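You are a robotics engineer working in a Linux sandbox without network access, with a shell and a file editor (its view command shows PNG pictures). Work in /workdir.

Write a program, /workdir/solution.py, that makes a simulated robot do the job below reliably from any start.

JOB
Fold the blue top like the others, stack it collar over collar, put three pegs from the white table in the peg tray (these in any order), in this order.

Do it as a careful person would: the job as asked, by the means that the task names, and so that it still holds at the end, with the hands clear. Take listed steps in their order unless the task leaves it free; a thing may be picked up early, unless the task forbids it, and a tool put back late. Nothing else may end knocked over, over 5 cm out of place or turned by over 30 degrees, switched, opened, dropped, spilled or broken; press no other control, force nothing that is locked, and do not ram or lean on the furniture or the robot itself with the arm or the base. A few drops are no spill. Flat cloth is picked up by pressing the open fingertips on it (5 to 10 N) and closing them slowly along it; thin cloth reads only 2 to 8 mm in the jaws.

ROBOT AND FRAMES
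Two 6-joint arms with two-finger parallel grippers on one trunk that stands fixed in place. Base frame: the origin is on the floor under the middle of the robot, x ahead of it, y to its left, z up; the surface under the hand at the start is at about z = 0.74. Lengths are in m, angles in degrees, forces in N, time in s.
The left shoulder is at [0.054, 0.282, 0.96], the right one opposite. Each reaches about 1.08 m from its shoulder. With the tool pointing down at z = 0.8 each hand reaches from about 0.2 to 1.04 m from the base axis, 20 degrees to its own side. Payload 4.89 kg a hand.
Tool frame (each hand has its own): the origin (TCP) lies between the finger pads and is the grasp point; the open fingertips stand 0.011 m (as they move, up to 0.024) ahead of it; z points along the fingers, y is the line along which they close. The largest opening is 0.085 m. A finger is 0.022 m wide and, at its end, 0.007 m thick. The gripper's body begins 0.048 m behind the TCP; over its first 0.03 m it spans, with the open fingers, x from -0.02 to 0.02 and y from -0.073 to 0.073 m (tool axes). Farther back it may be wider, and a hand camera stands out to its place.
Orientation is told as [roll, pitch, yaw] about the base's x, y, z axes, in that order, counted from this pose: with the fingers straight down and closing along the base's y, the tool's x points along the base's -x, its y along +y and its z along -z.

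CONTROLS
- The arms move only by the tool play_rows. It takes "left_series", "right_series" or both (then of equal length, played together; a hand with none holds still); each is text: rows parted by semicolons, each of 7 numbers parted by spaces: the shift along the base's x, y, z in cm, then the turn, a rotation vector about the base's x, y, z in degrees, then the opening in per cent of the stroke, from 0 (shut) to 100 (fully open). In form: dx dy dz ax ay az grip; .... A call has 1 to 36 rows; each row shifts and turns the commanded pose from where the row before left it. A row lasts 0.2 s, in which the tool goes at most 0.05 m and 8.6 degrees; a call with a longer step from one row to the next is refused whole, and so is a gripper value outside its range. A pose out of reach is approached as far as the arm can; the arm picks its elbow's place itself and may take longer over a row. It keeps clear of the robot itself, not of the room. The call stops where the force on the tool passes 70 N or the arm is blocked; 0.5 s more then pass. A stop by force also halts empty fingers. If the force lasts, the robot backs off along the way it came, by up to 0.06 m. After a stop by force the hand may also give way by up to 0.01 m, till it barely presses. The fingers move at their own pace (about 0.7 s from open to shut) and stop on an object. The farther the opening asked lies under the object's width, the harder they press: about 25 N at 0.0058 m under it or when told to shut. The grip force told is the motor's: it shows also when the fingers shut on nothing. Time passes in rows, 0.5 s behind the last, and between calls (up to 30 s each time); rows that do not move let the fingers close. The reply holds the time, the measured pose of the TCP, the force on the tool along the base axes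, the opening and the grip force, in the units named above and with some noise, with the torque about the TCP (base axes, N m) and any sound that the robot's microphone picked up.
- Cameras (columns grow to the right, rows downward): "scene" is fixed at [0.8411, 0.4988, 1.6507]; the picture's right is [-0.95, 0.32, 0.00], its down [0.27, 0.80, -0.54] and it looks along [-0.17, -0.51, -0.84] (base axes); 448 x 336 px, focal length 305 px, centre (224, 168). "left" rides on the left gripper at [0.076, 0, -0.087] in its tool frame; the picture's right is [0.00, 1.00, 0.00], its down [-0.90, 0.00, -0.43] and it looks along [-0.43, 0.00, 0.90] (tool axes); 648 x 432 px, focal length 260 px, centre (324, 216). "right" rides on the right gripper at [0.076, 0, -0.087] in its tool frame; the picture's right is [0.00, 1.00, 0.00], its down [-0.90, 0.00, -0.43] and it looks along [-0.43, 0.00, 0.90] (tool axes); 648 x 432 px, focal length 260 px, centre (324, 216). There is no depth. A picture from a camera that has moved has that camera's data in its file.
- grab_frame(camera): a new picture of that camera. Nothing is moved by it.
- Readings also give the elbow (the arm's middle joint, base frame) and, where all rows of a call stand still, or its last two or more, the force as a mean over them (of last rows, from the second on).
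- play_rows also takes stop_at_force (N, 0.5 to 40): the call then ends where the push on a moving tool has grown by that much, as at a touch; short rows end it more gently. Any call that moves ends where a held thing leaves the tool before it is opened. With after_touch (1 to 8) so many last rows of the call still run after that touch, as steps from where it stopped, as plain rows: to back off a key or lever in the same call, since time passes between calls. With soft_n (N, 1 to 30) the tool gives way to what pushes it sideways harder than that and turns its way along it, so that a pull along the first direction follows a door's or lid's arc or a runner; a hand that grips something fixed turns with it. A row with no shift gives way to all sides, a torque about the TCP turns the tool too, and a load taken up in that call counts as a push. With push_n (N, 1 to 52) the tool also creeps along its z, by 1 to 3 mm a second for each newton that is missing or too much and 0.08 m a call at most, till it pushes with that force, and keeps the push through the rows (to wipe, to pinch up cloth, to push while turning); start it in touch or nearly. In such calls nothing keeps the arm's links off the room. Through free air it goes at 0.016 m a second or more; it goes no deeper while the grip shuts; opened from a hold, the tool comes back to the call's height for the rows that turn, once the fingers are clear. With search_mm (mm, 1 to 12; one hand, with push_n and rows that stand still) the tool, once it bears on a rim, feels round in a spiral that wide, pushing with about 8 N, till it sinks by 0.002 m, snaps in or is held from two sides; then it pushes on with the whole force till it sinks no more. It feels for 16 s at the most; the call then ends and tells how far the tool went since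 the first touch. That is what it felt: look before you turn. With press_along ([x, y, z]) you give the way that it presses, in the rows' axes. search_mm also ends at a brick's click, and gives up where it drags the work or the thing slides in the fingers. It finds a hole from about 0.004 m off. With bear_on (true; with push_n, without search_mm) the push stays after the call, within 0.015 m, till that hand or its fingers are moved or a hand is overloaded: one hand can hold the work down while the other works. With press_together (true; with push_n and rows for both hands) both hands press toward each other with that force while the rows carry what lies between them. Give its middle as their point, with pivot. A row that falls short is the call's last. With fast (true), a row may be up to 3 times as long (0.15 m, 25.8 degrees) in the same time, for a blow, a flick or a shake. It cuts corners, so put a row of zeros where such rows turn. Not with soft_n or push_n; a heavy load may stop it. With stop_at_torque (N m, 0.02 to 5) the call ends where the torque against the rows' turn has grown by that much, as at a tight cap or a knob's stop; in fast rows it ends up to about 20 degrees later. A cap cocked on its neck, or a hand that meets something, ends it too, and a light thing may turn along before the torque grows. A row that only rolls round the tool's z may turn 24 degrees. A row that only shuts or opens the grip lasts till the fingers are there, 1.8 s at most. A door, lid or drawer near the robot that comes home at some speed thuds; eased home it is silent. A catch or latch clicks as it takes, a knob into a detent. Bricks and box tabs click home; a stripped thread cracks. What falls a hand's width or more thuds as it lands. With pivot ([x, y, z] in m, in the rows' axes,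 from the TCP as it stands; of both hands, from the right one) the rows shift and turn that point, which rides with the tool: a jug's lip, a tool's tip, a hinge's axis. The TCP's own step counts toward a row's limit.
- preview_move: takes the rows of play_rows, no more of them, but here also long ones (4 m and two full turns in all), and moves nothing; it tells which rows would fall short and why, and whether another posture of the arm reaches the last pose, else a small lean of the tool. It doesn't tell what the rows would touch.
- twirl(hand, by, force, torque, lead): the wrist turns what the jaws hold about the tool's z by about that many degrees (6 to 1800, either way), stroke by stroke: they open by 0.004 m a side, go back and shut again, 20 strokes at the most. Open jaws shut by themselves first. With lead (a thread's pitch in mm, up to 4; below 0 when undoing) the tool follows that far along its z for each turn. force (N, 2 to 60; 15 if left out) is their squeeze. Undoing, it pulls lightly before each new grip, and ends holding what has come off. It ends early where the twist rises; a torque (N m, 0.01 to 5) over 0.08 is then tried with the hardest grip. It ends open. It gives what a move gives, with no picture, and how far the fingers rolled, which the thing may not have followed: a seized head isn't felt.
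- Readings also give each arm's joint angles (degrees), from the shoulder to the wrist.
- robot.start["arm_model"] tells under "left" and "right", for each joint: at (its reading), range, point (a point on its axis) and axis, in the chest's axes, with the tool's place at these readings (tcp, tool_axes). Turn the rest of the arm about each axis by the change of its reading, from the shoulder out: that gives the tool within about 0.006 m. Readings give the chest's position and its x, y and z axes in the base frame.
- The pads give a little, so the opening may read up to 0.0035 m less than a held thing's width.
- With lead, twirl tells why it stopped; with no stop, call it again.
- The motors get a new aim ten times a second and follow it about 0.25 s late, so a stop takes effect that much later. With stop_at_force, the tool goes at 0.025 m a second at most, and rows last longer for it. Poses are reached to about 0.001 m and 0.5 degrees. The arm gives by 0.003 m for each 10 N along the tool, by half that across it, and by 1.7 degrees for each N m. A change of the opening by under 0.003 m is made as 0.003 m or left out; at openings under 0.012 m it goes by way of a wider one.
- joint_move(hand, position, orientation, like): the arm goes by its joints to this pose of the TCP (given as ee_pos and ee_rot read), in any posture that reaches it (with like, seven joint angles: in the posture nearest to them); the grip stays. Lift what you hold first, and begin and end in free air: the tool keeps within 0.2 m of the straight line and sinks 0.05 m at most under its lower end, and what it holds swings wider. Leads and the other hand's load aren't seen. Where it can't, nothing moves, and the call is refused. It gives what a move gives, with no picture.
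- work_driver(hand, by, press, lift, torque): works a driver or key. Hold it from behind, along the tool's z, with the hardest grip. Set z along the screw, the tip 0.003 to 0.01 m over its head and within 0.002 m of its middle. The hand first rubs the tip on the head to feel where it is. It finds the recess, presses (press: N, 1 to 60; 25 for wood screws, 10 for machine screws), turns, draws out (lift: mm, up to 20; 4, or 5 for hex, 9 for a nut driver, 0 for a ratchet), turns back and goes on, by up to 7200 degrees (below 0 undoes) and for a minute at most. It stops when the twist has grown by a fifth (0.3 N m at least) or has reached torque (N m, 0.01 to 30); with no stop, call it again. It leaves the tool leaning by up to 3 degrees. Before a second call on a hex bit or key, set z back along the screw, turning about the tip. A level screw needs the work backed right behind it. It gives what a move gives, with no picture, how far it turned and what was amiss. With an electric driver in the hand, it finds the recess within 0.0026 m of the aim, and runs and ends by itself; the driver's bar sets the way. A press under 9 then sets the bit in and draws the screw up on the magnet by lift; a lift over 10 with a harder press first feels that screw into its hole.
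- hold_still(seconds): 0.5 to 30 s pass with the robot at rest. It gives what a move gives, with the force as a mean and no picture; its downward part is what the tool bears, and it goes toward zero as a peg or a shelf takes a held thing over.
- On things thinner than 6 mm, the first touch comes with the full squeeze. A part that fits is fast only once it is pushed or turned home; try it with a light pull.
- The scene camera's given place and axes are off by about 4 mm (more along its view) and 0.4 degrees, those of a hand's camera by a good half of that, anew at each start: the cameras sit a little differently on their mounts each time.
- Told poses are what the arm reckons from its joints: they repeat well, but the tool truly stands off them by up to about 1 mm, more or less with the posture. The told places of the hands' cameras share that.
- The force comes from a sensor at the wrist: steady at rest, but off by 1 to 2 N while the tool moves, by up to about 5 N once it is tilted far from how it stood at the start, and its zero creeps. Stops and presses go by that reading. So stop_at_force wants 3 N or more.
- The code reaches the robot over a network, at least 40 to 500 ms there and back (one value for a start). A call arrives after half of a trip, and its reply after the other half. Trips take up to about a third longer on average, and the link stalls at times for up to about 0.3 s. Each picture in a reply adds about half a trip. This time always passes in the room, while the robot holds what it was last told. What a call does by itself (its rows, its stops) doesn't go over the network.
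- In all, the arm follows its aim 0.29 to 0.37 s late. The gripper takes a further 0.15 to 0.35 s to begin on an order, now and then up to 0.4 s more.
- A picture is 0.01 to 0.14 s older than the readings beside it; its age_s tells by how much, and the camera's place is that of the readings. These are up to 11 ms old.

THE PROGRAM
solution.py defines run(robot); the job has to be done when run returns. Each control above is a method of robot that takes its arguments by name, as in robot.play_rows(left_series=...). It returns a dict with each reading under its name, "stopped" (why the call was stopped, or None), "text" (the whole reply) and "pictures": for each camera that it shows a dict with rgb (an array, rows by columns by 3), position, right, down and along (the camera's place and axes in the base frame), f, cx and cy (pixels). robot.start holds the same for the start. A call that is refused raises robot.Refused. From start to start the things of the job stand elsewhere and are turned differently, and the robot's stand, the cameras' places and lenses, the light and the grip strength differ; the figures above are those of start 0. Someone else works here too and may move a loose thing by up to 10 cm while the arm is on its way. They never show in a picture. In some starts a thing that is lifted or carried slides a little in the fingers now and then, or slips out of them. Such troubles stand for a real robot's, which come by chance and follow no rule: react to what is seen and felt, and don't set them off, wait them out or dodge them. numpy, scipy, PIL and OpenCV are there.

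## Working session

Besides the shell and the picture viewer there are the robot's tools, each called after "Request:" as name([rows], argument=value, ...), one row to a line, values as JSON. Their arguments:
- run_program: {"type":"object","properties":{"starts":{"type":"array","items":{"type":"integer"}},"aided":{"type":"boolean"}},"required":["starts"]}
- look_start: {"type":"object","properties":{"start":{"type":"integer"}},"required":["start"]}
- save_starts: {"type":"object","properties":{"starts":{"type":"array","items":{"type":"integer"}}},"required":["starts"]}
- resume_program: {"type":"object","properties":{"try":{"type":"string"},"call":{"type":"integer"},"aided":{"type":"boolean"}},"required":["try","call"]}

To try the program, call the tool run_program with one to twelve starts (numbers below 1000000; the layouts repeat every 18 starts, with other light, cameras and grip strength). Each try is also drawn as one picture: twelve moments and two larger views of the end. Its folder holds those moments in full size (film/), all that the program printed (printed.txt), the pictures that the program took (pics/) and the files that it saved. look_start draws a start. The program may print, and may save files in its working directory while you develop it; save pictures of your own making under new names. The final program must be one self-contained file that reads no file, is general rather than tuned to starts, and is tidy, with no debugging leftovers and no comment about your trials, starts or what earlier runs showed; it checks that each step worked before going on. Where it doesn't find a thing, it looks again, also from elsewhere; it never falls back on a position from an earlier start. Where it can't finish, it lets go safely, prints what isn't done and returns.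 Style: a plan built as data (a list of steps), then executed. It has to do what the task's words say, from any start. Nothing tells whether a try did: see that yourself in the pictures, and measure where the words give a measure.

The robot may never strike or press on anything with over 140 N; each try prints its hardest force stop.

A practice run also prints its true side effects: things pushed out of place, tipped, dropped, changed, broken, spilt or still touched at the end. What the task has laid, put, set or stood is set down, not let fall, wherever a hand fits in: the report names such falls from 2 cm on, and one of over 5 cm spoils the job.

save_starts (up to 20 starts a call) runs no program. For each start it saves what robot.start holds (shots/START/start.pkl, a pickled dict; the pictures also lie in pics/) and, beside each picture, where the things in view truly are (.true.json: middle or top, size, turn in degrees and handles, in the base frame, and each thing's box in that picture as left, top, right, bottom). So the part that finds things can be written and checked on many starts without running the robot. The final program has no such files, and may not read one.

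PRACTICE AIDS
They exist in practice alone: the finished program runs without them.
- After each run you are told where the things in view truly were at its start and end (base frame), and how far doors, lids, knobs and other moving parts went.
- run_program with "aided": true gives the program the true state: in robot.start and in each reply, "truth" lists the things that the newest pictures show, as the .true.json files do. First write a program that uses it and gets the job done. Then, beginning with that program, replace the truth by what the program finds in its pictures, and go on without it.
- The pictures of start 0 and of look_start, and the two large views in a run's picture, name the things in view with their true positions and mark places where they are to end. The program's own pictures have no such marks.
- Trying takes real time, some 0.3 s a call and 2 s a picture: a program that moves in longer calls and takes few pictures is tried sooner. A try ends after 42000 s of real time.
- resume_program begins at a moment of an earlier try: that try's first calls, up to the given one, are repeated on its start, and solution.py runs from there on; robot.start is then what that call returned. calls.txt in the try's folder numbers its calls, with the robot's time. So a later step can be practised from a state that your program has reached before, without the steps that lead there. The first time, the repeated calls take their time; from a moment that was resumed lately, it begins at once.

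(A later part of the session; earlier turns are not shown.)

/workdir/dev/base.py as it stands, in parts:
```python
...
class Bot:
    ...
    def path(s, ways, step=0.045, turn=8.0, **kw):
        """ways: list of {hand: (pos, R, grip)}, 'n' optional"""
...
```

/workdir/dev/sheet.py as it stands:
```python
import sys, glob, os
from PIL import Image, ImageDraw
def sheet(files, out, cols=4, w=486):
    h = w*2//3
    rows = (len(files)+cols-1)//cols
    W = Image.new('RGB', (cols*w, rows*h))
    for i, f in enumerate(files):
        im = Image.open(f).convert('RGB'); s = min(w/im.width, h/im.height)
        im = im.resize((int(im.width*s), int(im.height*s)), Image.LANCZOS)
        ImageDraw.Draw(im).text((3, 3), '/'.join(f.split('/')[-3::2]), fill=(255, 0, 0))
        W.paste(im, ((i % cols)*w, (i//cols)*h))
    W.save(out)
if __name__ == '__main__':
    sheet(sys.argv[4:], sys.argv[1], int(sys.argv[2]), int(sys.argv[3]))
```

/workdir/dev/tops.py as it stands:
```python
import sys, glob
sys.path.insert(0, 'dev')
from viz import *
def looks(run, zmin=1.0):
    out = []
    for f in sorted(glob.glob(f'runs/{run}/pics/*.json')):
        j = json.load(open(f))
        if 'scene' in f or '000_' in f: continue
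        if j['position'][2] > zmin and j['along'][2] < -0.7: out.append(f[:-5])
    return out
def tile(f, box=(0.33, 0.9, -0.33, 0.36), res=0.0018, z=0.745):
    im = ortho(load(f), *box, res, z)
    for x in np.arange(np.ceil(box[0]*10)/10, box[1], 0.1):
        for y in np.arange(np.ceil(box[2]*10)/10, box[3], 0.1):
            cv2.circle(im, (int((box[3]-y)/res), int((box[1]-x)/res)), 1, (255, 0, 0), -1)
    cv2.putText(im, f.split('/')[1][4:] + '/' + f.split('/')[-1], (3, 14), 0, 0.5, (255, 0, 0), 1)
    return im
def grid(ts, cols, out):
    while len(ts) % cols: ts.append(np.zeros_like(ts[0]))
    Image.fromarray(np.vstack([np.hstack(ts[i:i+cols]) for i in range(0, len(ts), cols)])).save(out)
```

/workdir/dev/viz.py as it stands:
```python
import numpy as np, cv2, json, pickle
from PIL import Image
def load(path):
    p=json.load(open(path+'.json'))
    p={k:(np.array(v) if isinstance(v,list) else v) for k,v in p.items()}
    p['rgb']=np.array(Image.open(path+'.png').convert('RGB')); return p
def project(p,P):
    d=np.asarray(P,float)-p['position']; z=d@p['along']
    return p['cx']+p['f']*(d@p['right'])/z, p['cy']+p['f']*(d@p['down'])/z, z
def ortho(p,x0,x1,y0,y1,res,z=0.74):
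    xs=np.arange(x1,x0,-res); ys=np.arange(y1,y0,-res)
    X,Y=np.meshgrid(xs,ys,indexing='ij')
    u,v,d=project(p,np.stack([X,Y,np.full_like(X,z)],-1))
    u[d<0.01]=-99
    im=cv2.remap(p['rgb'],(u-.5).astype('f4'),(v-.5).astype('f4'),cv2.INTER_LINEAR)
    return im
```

View /workdir/pics/c.png

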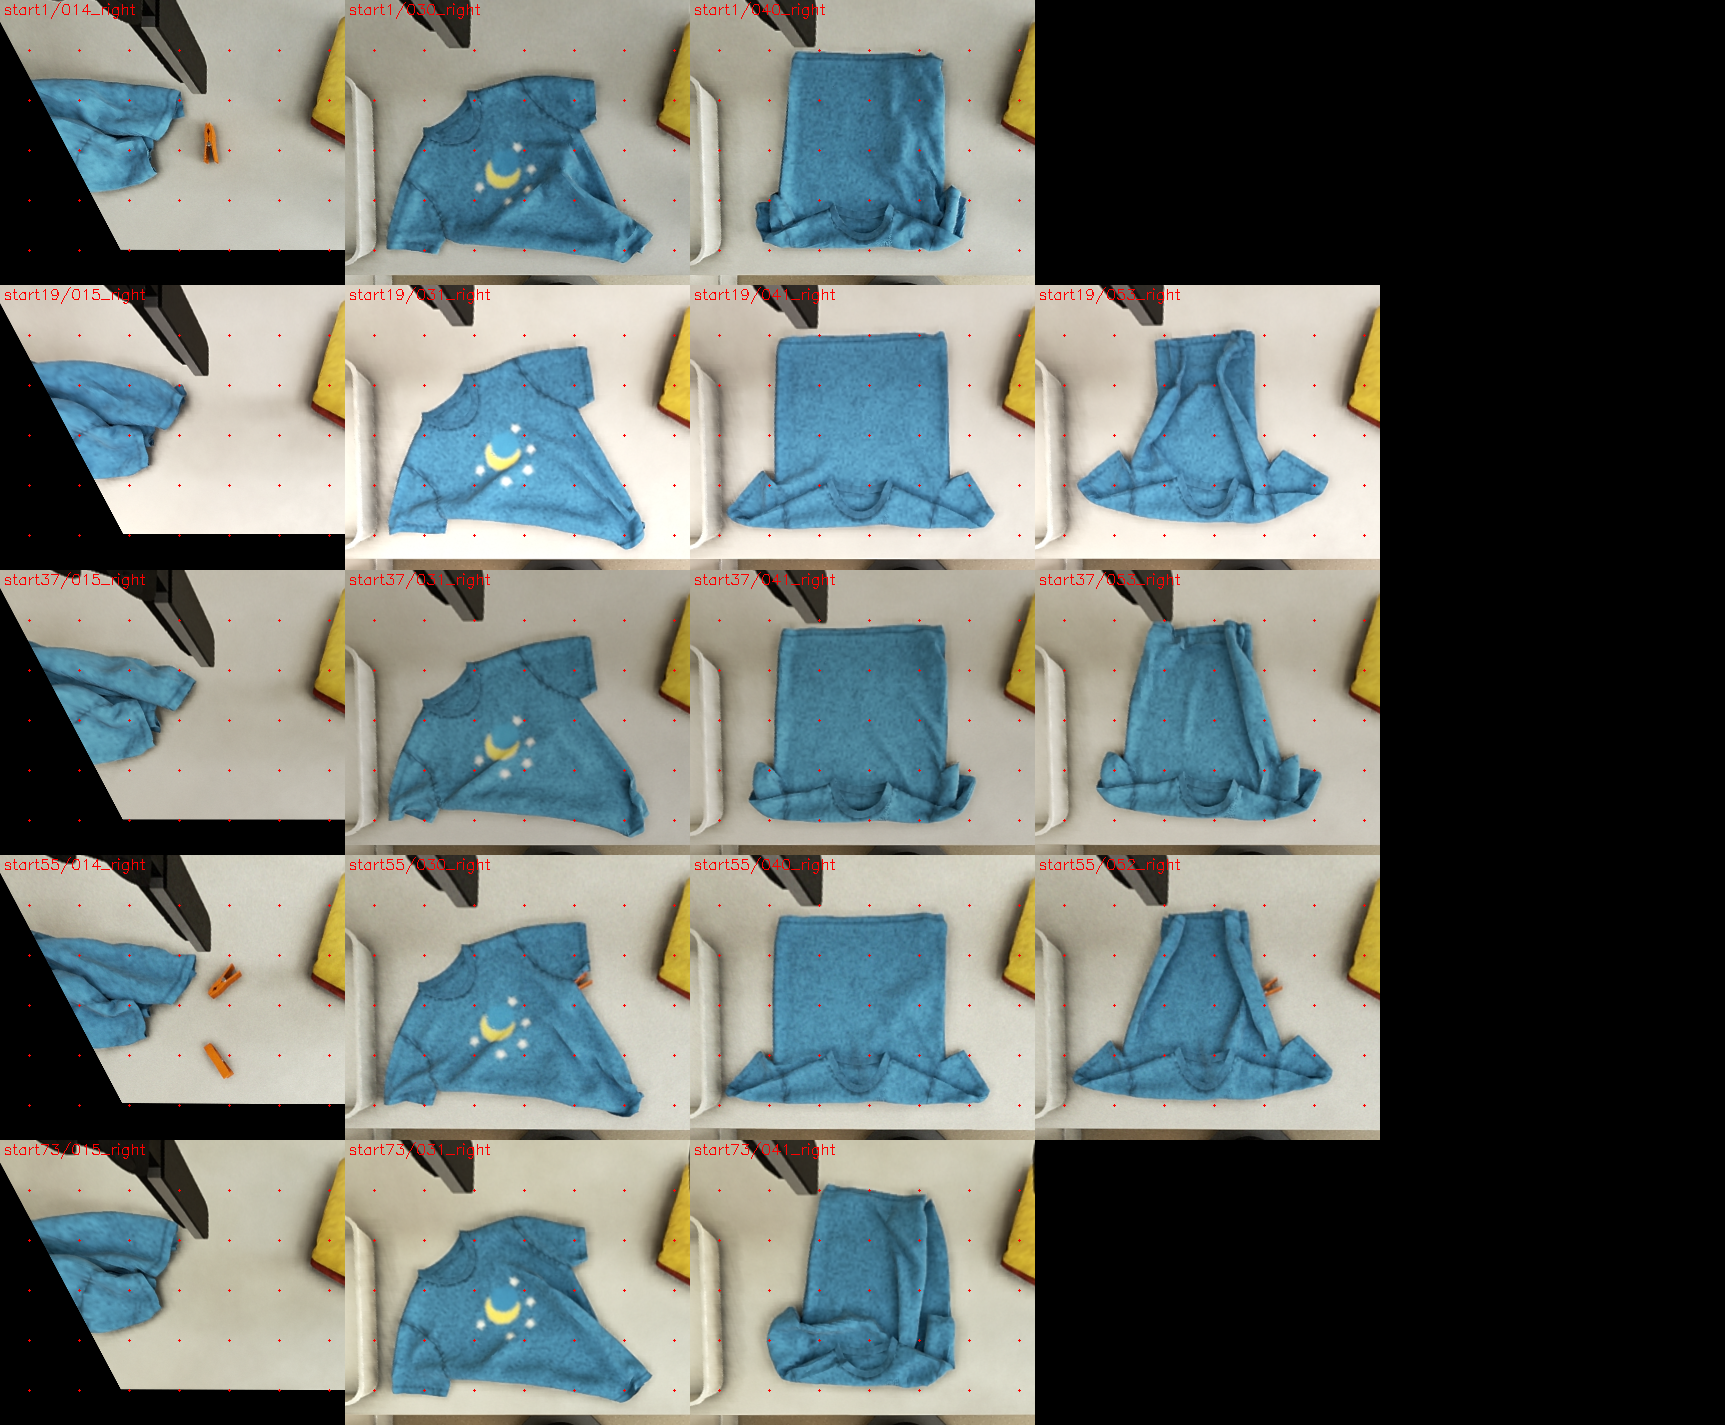

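View /workdir/pics/d.png

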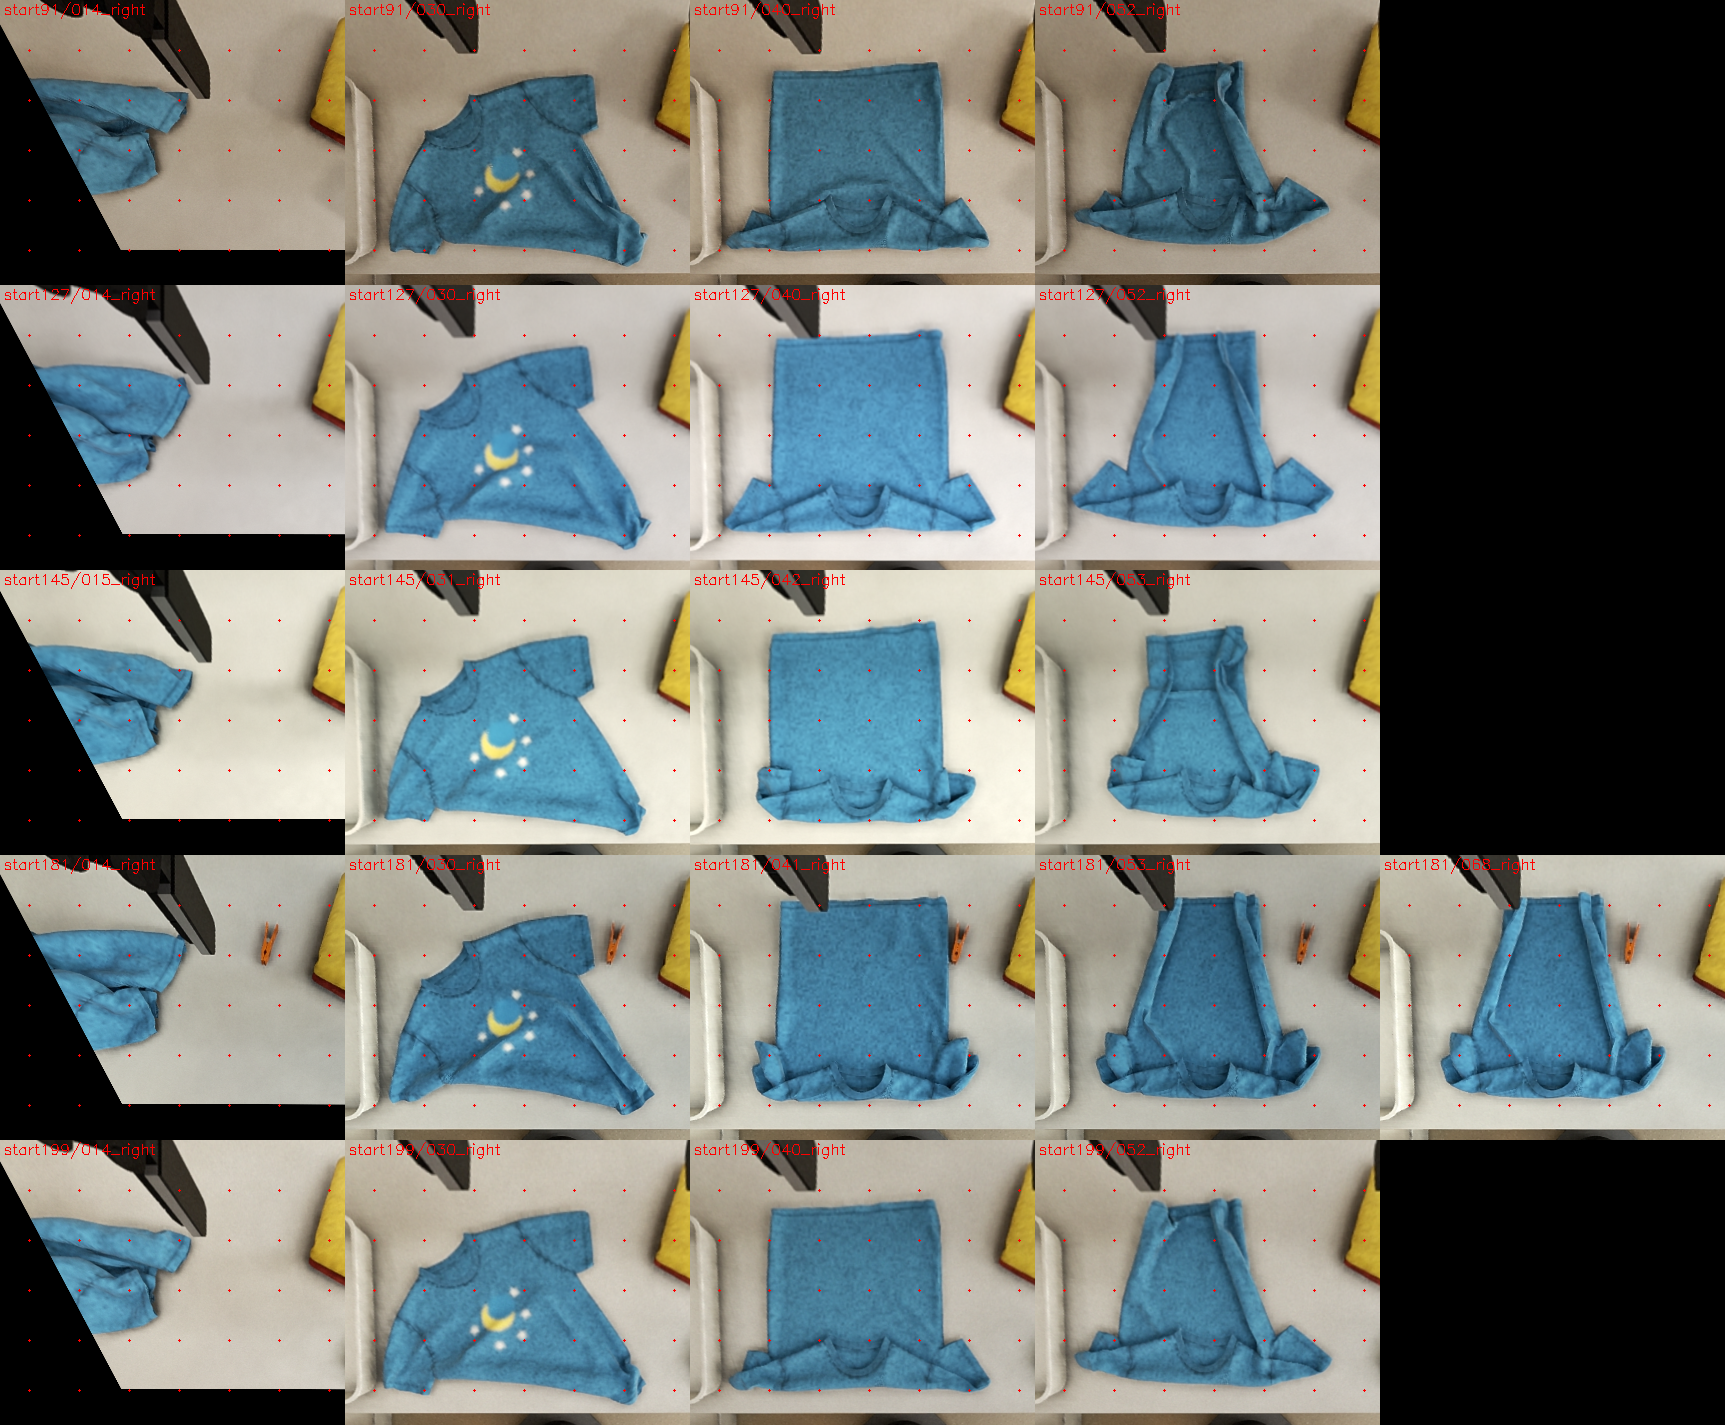

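```bash
cd /workdir; python3 dev/sheet.py pics/a.png 3 648 runs/006_start181/pics/{072_left,077_left,080_left,081_right,086_right,089_right}.png runs/006_start181/film/{09,10,11}*.png; tail -25 runs/006_start181/printed.txt | cut -c1-330
```

```text
pinched        t=107.6 wall=3475 | l [0.7749, 0.1671, 0.7751] [-0.1, -0.2, -0.4] F[-0.7, -1.1, -0.5] w0.0032 ff11 | r [0.7812, -0.1291, 0.7749] [0.1, 0.1, -0.6] F[0.0, 0.2, -0.9] w0.0035 ff31 None
fold left 0.15597636421421374 0.14789707408680822 0.05202363578578627
fold right 0.1559763642142137 0.1479595170905782 0.052023635785786296
hem            t=117.9 wall=3646 | l [0.55, 0.1603, 1.1696] [0.2, 2.7, 0.1] F[-0.2, 0.1, 0.1] w0.0851 ff0 | r [0.5496, -0.1192, 1.169] [-0.1, 2.8, -0.1] F[-0.1, 0.4, -1.2] w0.0851 ff0 None
hem ([[0.803, 0.082, 0.759], [0.81, -0.049, 0.755], [0.505, -0.206, 0.748], [0.483, 0.233, 0.741]], [0.477, 0.02, 0.749], 0.65, 0.779)
press          t=121.8 wall=3664 | l [0.6803, 0.1806, 0.7785] [0.1, 0.7, -0.4] F[-0.3, -0.2, -0.6] w0.0318 ff0 | r [0.6794, -0.1485, 0.7793] [-0.2, 0.7, -0.1] F[-0.7, 0.6, 3.5] w0.0318 ff1 stopped in row 12 (right hand): the force on the tool passed its limit at 70 N (the readings are from after the stop); the commanded pose is 
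pinched        t=124.7 wall=3682 | l [0.6805, 0.181, 0.7775] [-0.1, 0.3, -0.4] F[-0.3, 0.0, -0.4] w0.0000 ff23 | r [0.6793, -0.1469, 0.7796] [0.2, -0.3, -0.4] F[0.8, -0.4, 5.7] w0.0000 ff21 None
press          t=127.7 wall=3720 | l [0.6803, 0.1683, 0.7634] [-0.1, -0.2, -0.4] F[-0.5, 0.0, 2.4] w0.0318 ff0 | r [0.6794, -0.1353, 0.764] [0.1, 0.1, -0.2] F[-0.5, 1.2, 9.3] w0.0343 ff6 None
pinched        t=135.0 wall=3764 | l [0.6809, 0.1684, 0.7641] [0.0, 0.0, -0.4] F[-0.1, -0.4, 0.8] w0.0161 ff0 | r [0.6798, -0.1348, 0.7644] [0.3, 0.0, -0.3] F[0.5, -0.1, 1.6] w0.0262 ff18 stopped in row 2 (right hand): the held thing left the tool; the commanded pose is now the measured one
fold left 0.16884646636709094 0.14863670326988818 0.03915353363290906
fold right 0.17547737884239528 0.1543644703507858 0.03252262115760472
sleeves        t=141.0 wall=3791 | l [0.5505, 0.1599, 1.1692] [0.0, 2.9, -0.1] F[-0.3, -0.5, 0.2] w0.0851 ff0 | r [0.5502, -0.1197, 1.1695] [-0.2, 2.6, -0.3] F[0.2, 0.5, -1.2] w0.0847 ff0 None
sleeves ([[0.803, 0.082, 0.759], [0.81, -0.049, 0.755], [0.505, -0.206, 0.748], [0.483, 0.233, 0.741]], [0.477, 0.02, 0.749], 0.65, 0.779)
L 0.32951500952455026
press          t=145.7 wall=3822 | l [0.4879, 0.1019, 0.7666] [-0.1, -0.1, -90.3] F[-1.0, 0.5, 9.0] w0.0325 ff1 | r [0.4877, -0.0625, 0.7665] [0.0, 0.3, 90.1] F[0.5, -0.5, 8.7] w0.0325 ff0 None
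pinched        t=148.6 wall=3905 | l [0.4885, 0.1021, 0.7743] [0.0, 0.4, -90.2] F[0.1, 0.0, 0.0] w0.0000 ff25 | r [0.487, -0.0614, 0.7743] [0.2, -0.1, 89.4] F[0.0, 0.3, -0.8] w0.0021 ff11 stopped in row 10 (left hand): the held thing left the tool; the commanded pose is now the measured one
press          t=151.1 wall=3971 | l [0.5009, 0.102, 0.7664] [-0.3, -0.1, -90.3] F[-1.7, 1.6, 13.0] w0.0325 ff2 | r [0.4869, -0.0615, 0.7745] [0.1, 0.0, 89.4] F[0.3, -0.1, -0.5] w0.0021 ff12 None
pinched        t=154.6 wall=4094 | l [0.5002, 0.1019, 0.7717] [0.3, -0.1, -90.5] F[-0.2, -0.3, 0.8] w0.0028 ff31 | r [0.487, -0.0614, 0.7744] [0.2, 0.0, 89.4] F[0.3, -0.2, -0.4] w0.0021 ff11 None
half           t=162.8 wall=4229 | l [0.5496, 0.16, 1.1705] [0.0, 3.3, 0.1] F[-0.4, 0.0, -0.1] w0.0851 ff0 | r [0.5495, -0.1197, 1.1703] [-0.2, 2.8, 0.2] F[0.9, 0.7, -0.9] w0.0851 ff0 None
half ([[0.813, 0.06, 0.756], [0.82, -0.041, 0.753], [0.659, -0.111, 0.741], [0.68, 0.202, 0.743]], [0.8, 0.018, 0.754], 0.32, 0.802)
bundle 0.21213524715230223 0.3201929396906086
press          t=169.4 wall=4295 | l [0.4999, 0.3503, 1.1001] [0.0, 3.3, 0.0] F[-0.4, -0.4, 0.4] w0.0851 ff0 | r [0.7188, -0.0934, 0.7614] [0.4, 0.2, -0.7] F[0.3, 1.4, 6.8] w0.0623 ff3 None
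pinched        t=172.9 wall=4446 | l [0.4998, 0.3503, 1.1001] [0.0, 3.3, 0.0] F[-0.2, -0.3, 0.4] w0.0851 ff0 | r [0.7183, -0.0947, 0.7736] [-0.2, -0.2, -0.4] F[-0.3, -0.5, 9.4] w0.0063 ff26 None
end ([[0.818, -0.362, 0.791], [0.79, -0.467, 0.797], [0.647, -0.444, 0.782], [0.756, -0.175, 0.741]], [0.792, -0.398, 0.8], 0.31, 0.832)
end            t=180.7 wall=4677 | l [0.5001, 0.3503, 1.1] [0.0, 3.4, 0.0] F[-0.5, -0.2, 0.2] w0.0851 ff0 | r [0.6547, -0.3547, 1.0507] [-0.1, 0.3, -21.0] F[0.1, -0.2, -0.1] w0.0851 ff0 None
```

View /workdir/pics/a.png

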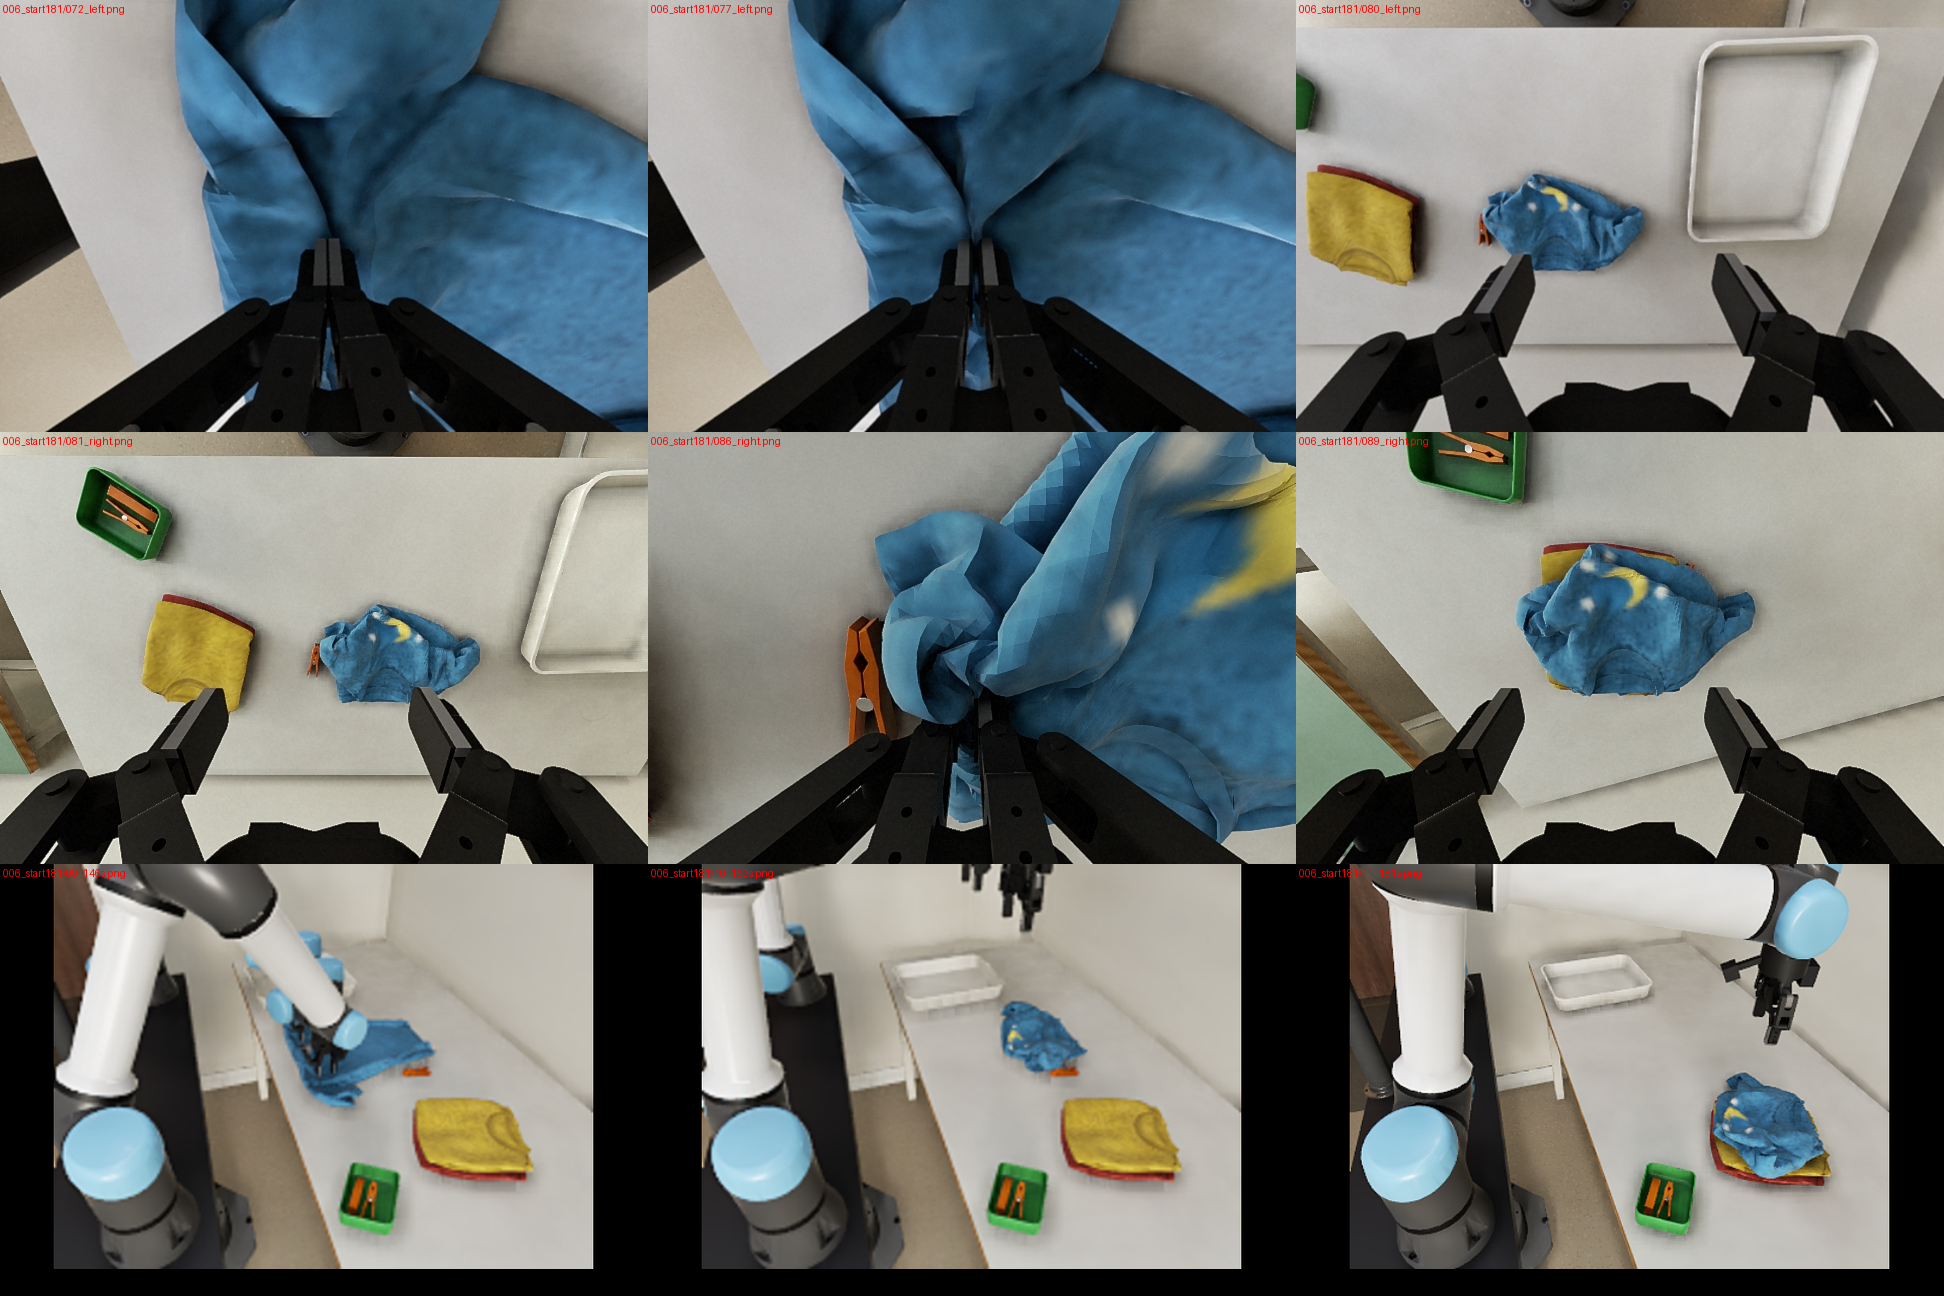

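```bash
cd /workdir; cat > /tmp/v.py <<'E'
import sys; sys.path.insert(0,'dev')
from tops import *
ts=[]
for f in ['006_start19/pics/031_right','006_start145/pics/031_right','006_start19/pics/041_right','006_start55/pics/040_right']:
    box=(0.35,0.85,-0.3,0.35); res=0.0007
    im=ortho(load('runs/'+f),*box,res,0.744)
    for x in np.arange(0.4,0.85,0.05):
        for y in np.arange(-0.25,0.35,0.05):
            cv2.circle(im,(int((box[3]-y)/res),int((box[1]-x)/res)),2,(255,0,0),-1)
    ts.append(im)
grid(ts,2,'pics/a.png')
E
python3 /tmp/v.py; grep -h "^diag (\|^flat (" runs/006_start{19,145,55,127}/printed.txt; python3 -c "
import json
for t in json.load(open('/workdir/shots/1/pics/000_scene.true.json'))['things']: print(t)"
```

```text
diag ([[0.574, -0.081, 0.744], [0.405, -0.223, 0.744], [0.774, -0.11, 0.747], [0.415, 0.27, 0.741]], [0.673, 0.157, 0.742], 0.71, 0.771)
flat ([[0.791, 0.183, 0.744], [0.798, -0.137, 0.742], [0.433, -0.24, 0.746], [0.439, 0.278, 0.754]], [0.497, 0.021, 0.746], 0.81, 0.769)
diag ([[0.571, -0.046, 0.742], [0.414, -0.232, 0.745], [0.769, -0.11, 0.744], [0.42, 0.274, 0.741]], [0.672, 0.158, 0.742], 0.73, 0.77)
flat ([[0.767, 0.196, 0.742], [0.784, -0.123, 0.751], [0.47, -0.208, 0.746], [0.495, 0.225, 0.75]], [0.472, 0.021, 0.746], 0.75, 0.779)
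diag ([[0.582, -0.056, 0.742], [0.411, -0.226, 0.75], [0.764, -0.107, 0.748], [0.415, 0.275, 0.741]], [0.671, 0.163, 0.742], 0.71, 0.778)
flat ([[0.772, 0.182, 0.742], [0.771, -0.137, 0.742], [0.418, -0.232, 0.745], [0.427, 0.278, 0.758]], [0.494, 0.023, 0.757], 0.77, 0.774)
diag ([[0.568, -0.077, 0.742], [0.422, -0.246, 0.743], [0.779, -0.109, 0.746], [0.422, 0.278, 0.746]], [0.677, 0.159, 0.742], 0.73, 0.768)
flat ([[0.792, 0.187, 0.742], [0.797, -0.143, 0.751], [0.427, -0.241, 0.749], [0.42, 0.28, 0.752]], [0.493, 0.022, 0.746], 0.82, 0.771)
{'name': 'blue pyjama top', 'centre': [0.548, 0.42, 0.771], 'corners': [[0.604, 0.337, 0.755], [0.623, 0.533, 0.774], [0.493, 0.515, 0.755], [0.465, 0.308, 0.749]], 'top_z': 0.826, 'own_corners': [[0.503, 0.312, 0.746], [0.591, 0.413, 0.746], [0.559, 0.414, 0.75], [0.461, 0.372, 0.745]], 'lies_open': 0.21, 'neck': [0.557, 0.488, 0.748], 'box': [241, 251, 341, 336]}
{'name': 'peg', 'centre': [0.732, -0.132, 0.748], 'size': [0.022, 0.076, 0.016], 'yaw': 78.0, 'tilt': 0, 'foot_top_z': [0.74, 0.756], 'box': [79, 198, 109, 215]}
{'name': 'peg', 'centre': [0.518, -0.043, 0.748], 'size': [0.022, 0.076, 0.016], 'yaw': -86.0, 'tilt': 0, 'foot_top_z': [0.74, 0.756], 'box': [165, 178, 188, 196]}
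{'name': 'peg', 'centre': [0.459, -0.184, 0.748], 'size': [0.022, 0.076, 0.016], 'yaw': -156.0, 'tilt': 0, 'foot_top_z': [0.74, 0.756], 'box': [156, 152, 178, 164]}
{'name': 'folded pyjama top', 'centre': [0.72, -0.38, 0.771], 'size': [0.215, 0.244, 0.021], 'yaw': -111.0, 'tilt': 0, 'foot_top_z': [0.761, 0.781], 'box': [22, 131, 101, 183]}
{'name': 'folded pyjama top', 'centre': [0.715, -0.385, 0.75], 'size': [0.215, 0.244, 0.021], 'yaw': -113.0, 'tilt': 0, 'foot_top_z': [0.738, 0.762], 'box': [26, 136, 104, 186]}
{'name': 'wash basket', 'centre': [0.548, 0.42, 0.767], 'size': [0.34, 0.27, 0.055], 'yaw': 4.0, 'tilt': 0, 'foot_top_z': [0.74, 0.795], 'box': [187, 219, 387, 336]}
{'name': 'peg tray', 'centre': [0.45, -0.461, 0.76], 'size': [0.12, 0.1, 0.04], 'yaw': 56.0, 'tilt': 0, 'foot_top_z': [0.74, 0.78], 'box': [111, 105, 142, 132]}
```

View /workdir/pics/a.png

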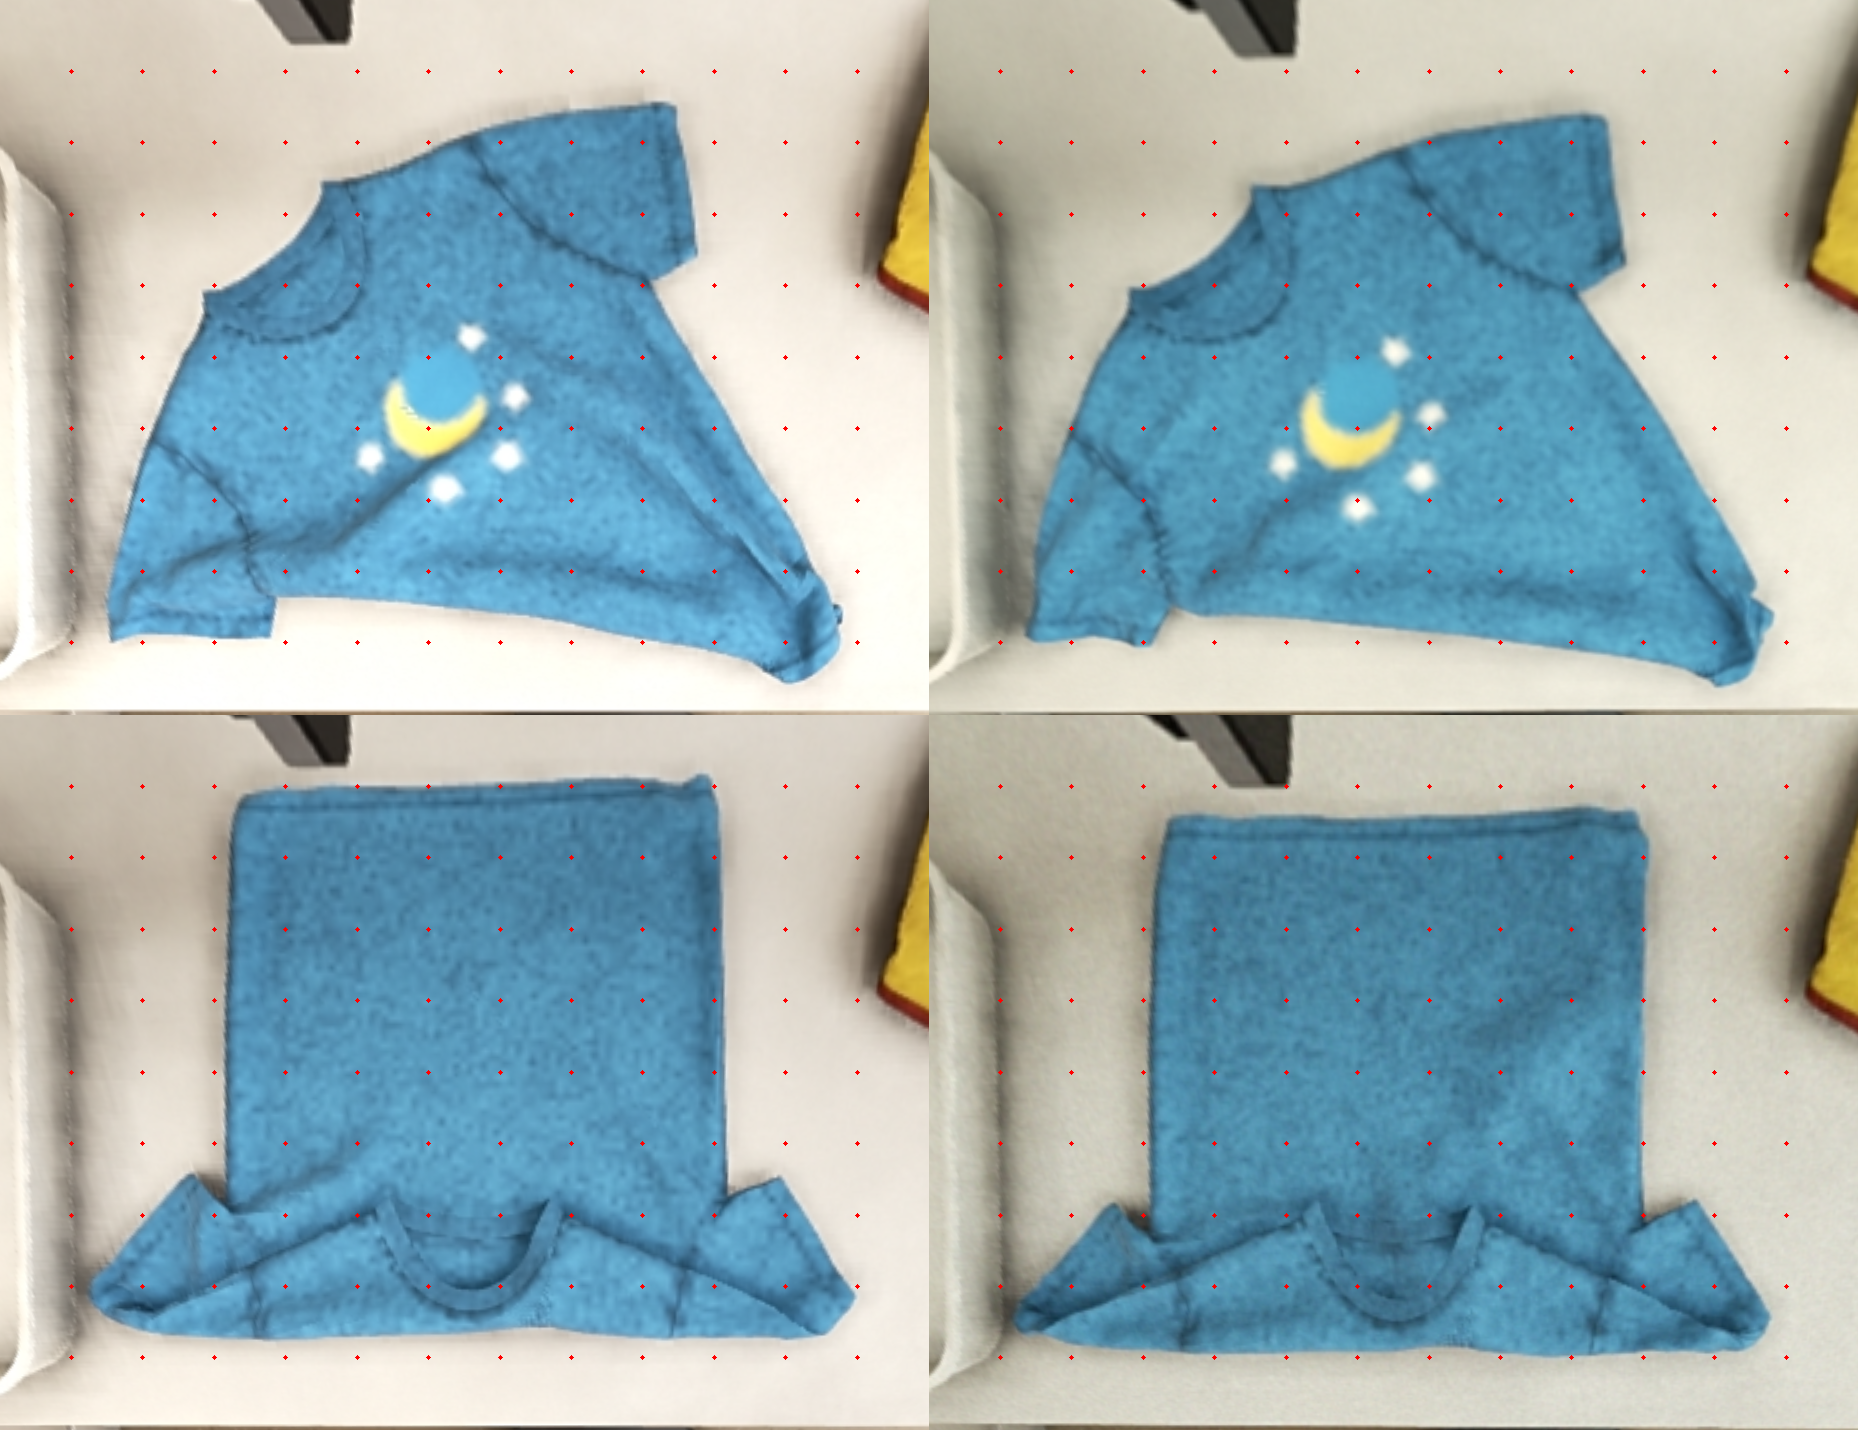

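```bash
cd /workdir; cat > solution.py <<'E'
import time
def run(robot):
    print('begin', time.time() % 10000)
    robot.hold_still(seconds=10)
    print('end', time.time() % 10000)
E
```

```text
(no output)
```

Request:
resume_program(try="006_start19", call=1)

```text
start 19: the program ran to its end; ended at 15 s after 1 calls; force stops 0; side effects: pj peg is still touched; picture: runs/007_start19/film.png
truly, at the start (base frame, m): blue pyjama top middle [0.548, 0.42, 0.771], its own corners (two of the hem, then the upper outer ends) [[0.503, 0.312, 0.746], [0.591, 0.413, 0.746], [0.559, 0.414, 0.75], [0.461, 0.372, 0.745]], the middle of its top edge [0.557, 0.488, 0.748], 21% lying open; peg middle [0.732, -0.132, 0.748], turned 78.0 degrees; pot top [0.45, -0.461, 0.744], turned 56.0 degrees; peg middle [0.518, -0.043, 0.748], turned -86.0 degrees; peg middle [0.459, -0.184, 0.748], turned -156.0 degrees; folded pyjama top middle [0.72, -0.38, 0.771], turned -111.0 degrees; folded pyjama top middle [0.715, -0.385, 0.75], turned -113.0 degrees; peg tray middle [0.45, -0.461, 0.76], turned 56.0 degrees; wash basket middle [0.548, 0.42, 0.767], turned 4.0 degrees
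truly, at the end (base frame, m): blue pyjama top middle [0.548, 0.42, 0.771], its own corners (two of the hem, then the upper outer ends) [[0.503, 0.312, 0.746], [0.591, 0.413, 0.746], [0.559, 0.414, 0.75], [0.461, 0.372, 0.745]], the middle of its top edge [0.557, 0.488, 0.748], 21% lying open; peg middle [0.732, -0.132, 0.748], turned 78.0 degrees; peg middle [0.518, -0.043, 0.748], turned -86.0 degrees; peg middle [0.459, -0.184, 0.748], turned -156.0 degrees; folded pyjama top middle [0.72, -0.38, 0.771], turned -111.0 degrees; folded pyjama top middle [0.715, -0.385, 0.75], turned -113.0 degrees; wash basket middle [0.548, 0.42, 0.767], turned 4.0 degrees; peg tray middle [0.45, -0.461, 0.76], turned 56.0 degrees
begin 8952.796389818192
end 8983.256699562073
```

Request:
resume_program(try="006_start37", call=1)

```text
start 37: the program ran to its end; ended at 15 s after 1 calls; force stops 0; side effects: pj peg is still touched; picture: runs/008_start37/film.png
truly, at the start (base frame, m): blue pyjama top middle [0.548, 0.42, 0.771], its own corners (two of the hem, then the upper outer ends) [[0.503, 0.312, 0.746], [0.591, 0.413, 0.746], [0.559, 0.414, 0.75], [0.461, 0.372, 0.745]], the middle of its top edge [0.557, 0.488, 0.748], 21% lying open; peg middle [0.732, -0.132, 0.748], turned 78.0 degrees; pot top [0.45, -0.461, 0.744], turned 56.0 degrees; peg middle [0.518, -0.043, 0.748], turned -86.0 degrees; peg middle [0.459, -0.184, 0.748], turned -156.0 degrees; wash basket middle [0.548, 0.42, 0.767], turned 4.0 degrees; folded pyjama top middle [0.72, -0.38, 0.771], turned -111.0 degrees; folded pyjama top middle [0.715, -0.385, 0.75], turned -113.0 degrees; peg tray middle [0.45, -0.461, 0.76], turned 56.0 degrees
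truly, at the end (base frame, m): blue pyjama top middle [0.548, 0.42, 0.771], its own corners (two of the hem, then the upper outer ends) [[0.503, 0.312, 0.746], [0.591, 0.413, 0.746], [0.559, 0.414, 0.75], [0.461, 0.372, 0.745]], the middle of its top edge [0.557, 0.488, 0.748], 21% lying open; peg middle [0.732, -0.131, 0.748], turned 78.0 degrees; pot top [0.45, -0.461, 0.744], turned 56.0 degrees; peg middle [0.518, -0.043, 0.748], turned -86.0 degrees; peg middle [0.459, -0.184, 0.748], turned -156.0 degrees; folded pyjama top middle [0.72, -0.38, 0.771], turned -111.0 degrees; folded pyjama top middle [0.715, -0.385, 0.75], turned -113.0 degrees; wash basket middle [0.548, 0.42, 0.767], turned 4.0 degrees; peg tray middle [0.45, -0.461, 0.76], turned 56.0 degrees
begin 9080.329189538956
end 9103.704374790192
```

```bash
cd /workdir; cat > /tmp/v.py <<'E'
import sys,re,ast; sys.path.insert(0,'dev')
from tops import *
ts=[]
for s in [1,19,37,55,73,91,109,127,145,163,181,199]:
    L=[l for l in looks(f'006_start{s}') if 'left' in l]
    txt=open(f'runs/006_start{s}/printed.txt').read()
    m=re.search(r'^lay2 (\(.*\))',txt,re.M); t=ast.literal_eval(m.group(1))
    box=(0.42,0.78,-0.1,0.42); res=0.0011
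    im=ortho(load(L[0]),*box,res,0.748)
    for i,c in enumerate(t[0]+[t[1]]):
        cv2.putText(im,'ABSTN'[i],(int((box[3]-c[1])/res),int((box[1]-c[0])/res)),0,0.5,(255,0,0),1); cv2.circle(im,(int((box[3]-c[1])/res),int((box[1]-c[0])/res)),2,(255,0,0),-1)
    cv2.putText(im,str(s),(3,14),0,0.5,(255,0,0),1)
    ts.append(im)
grid(ts,4,'pics/a.png')
E
python3 /tmp/v.py
```

```text
(no output)
```

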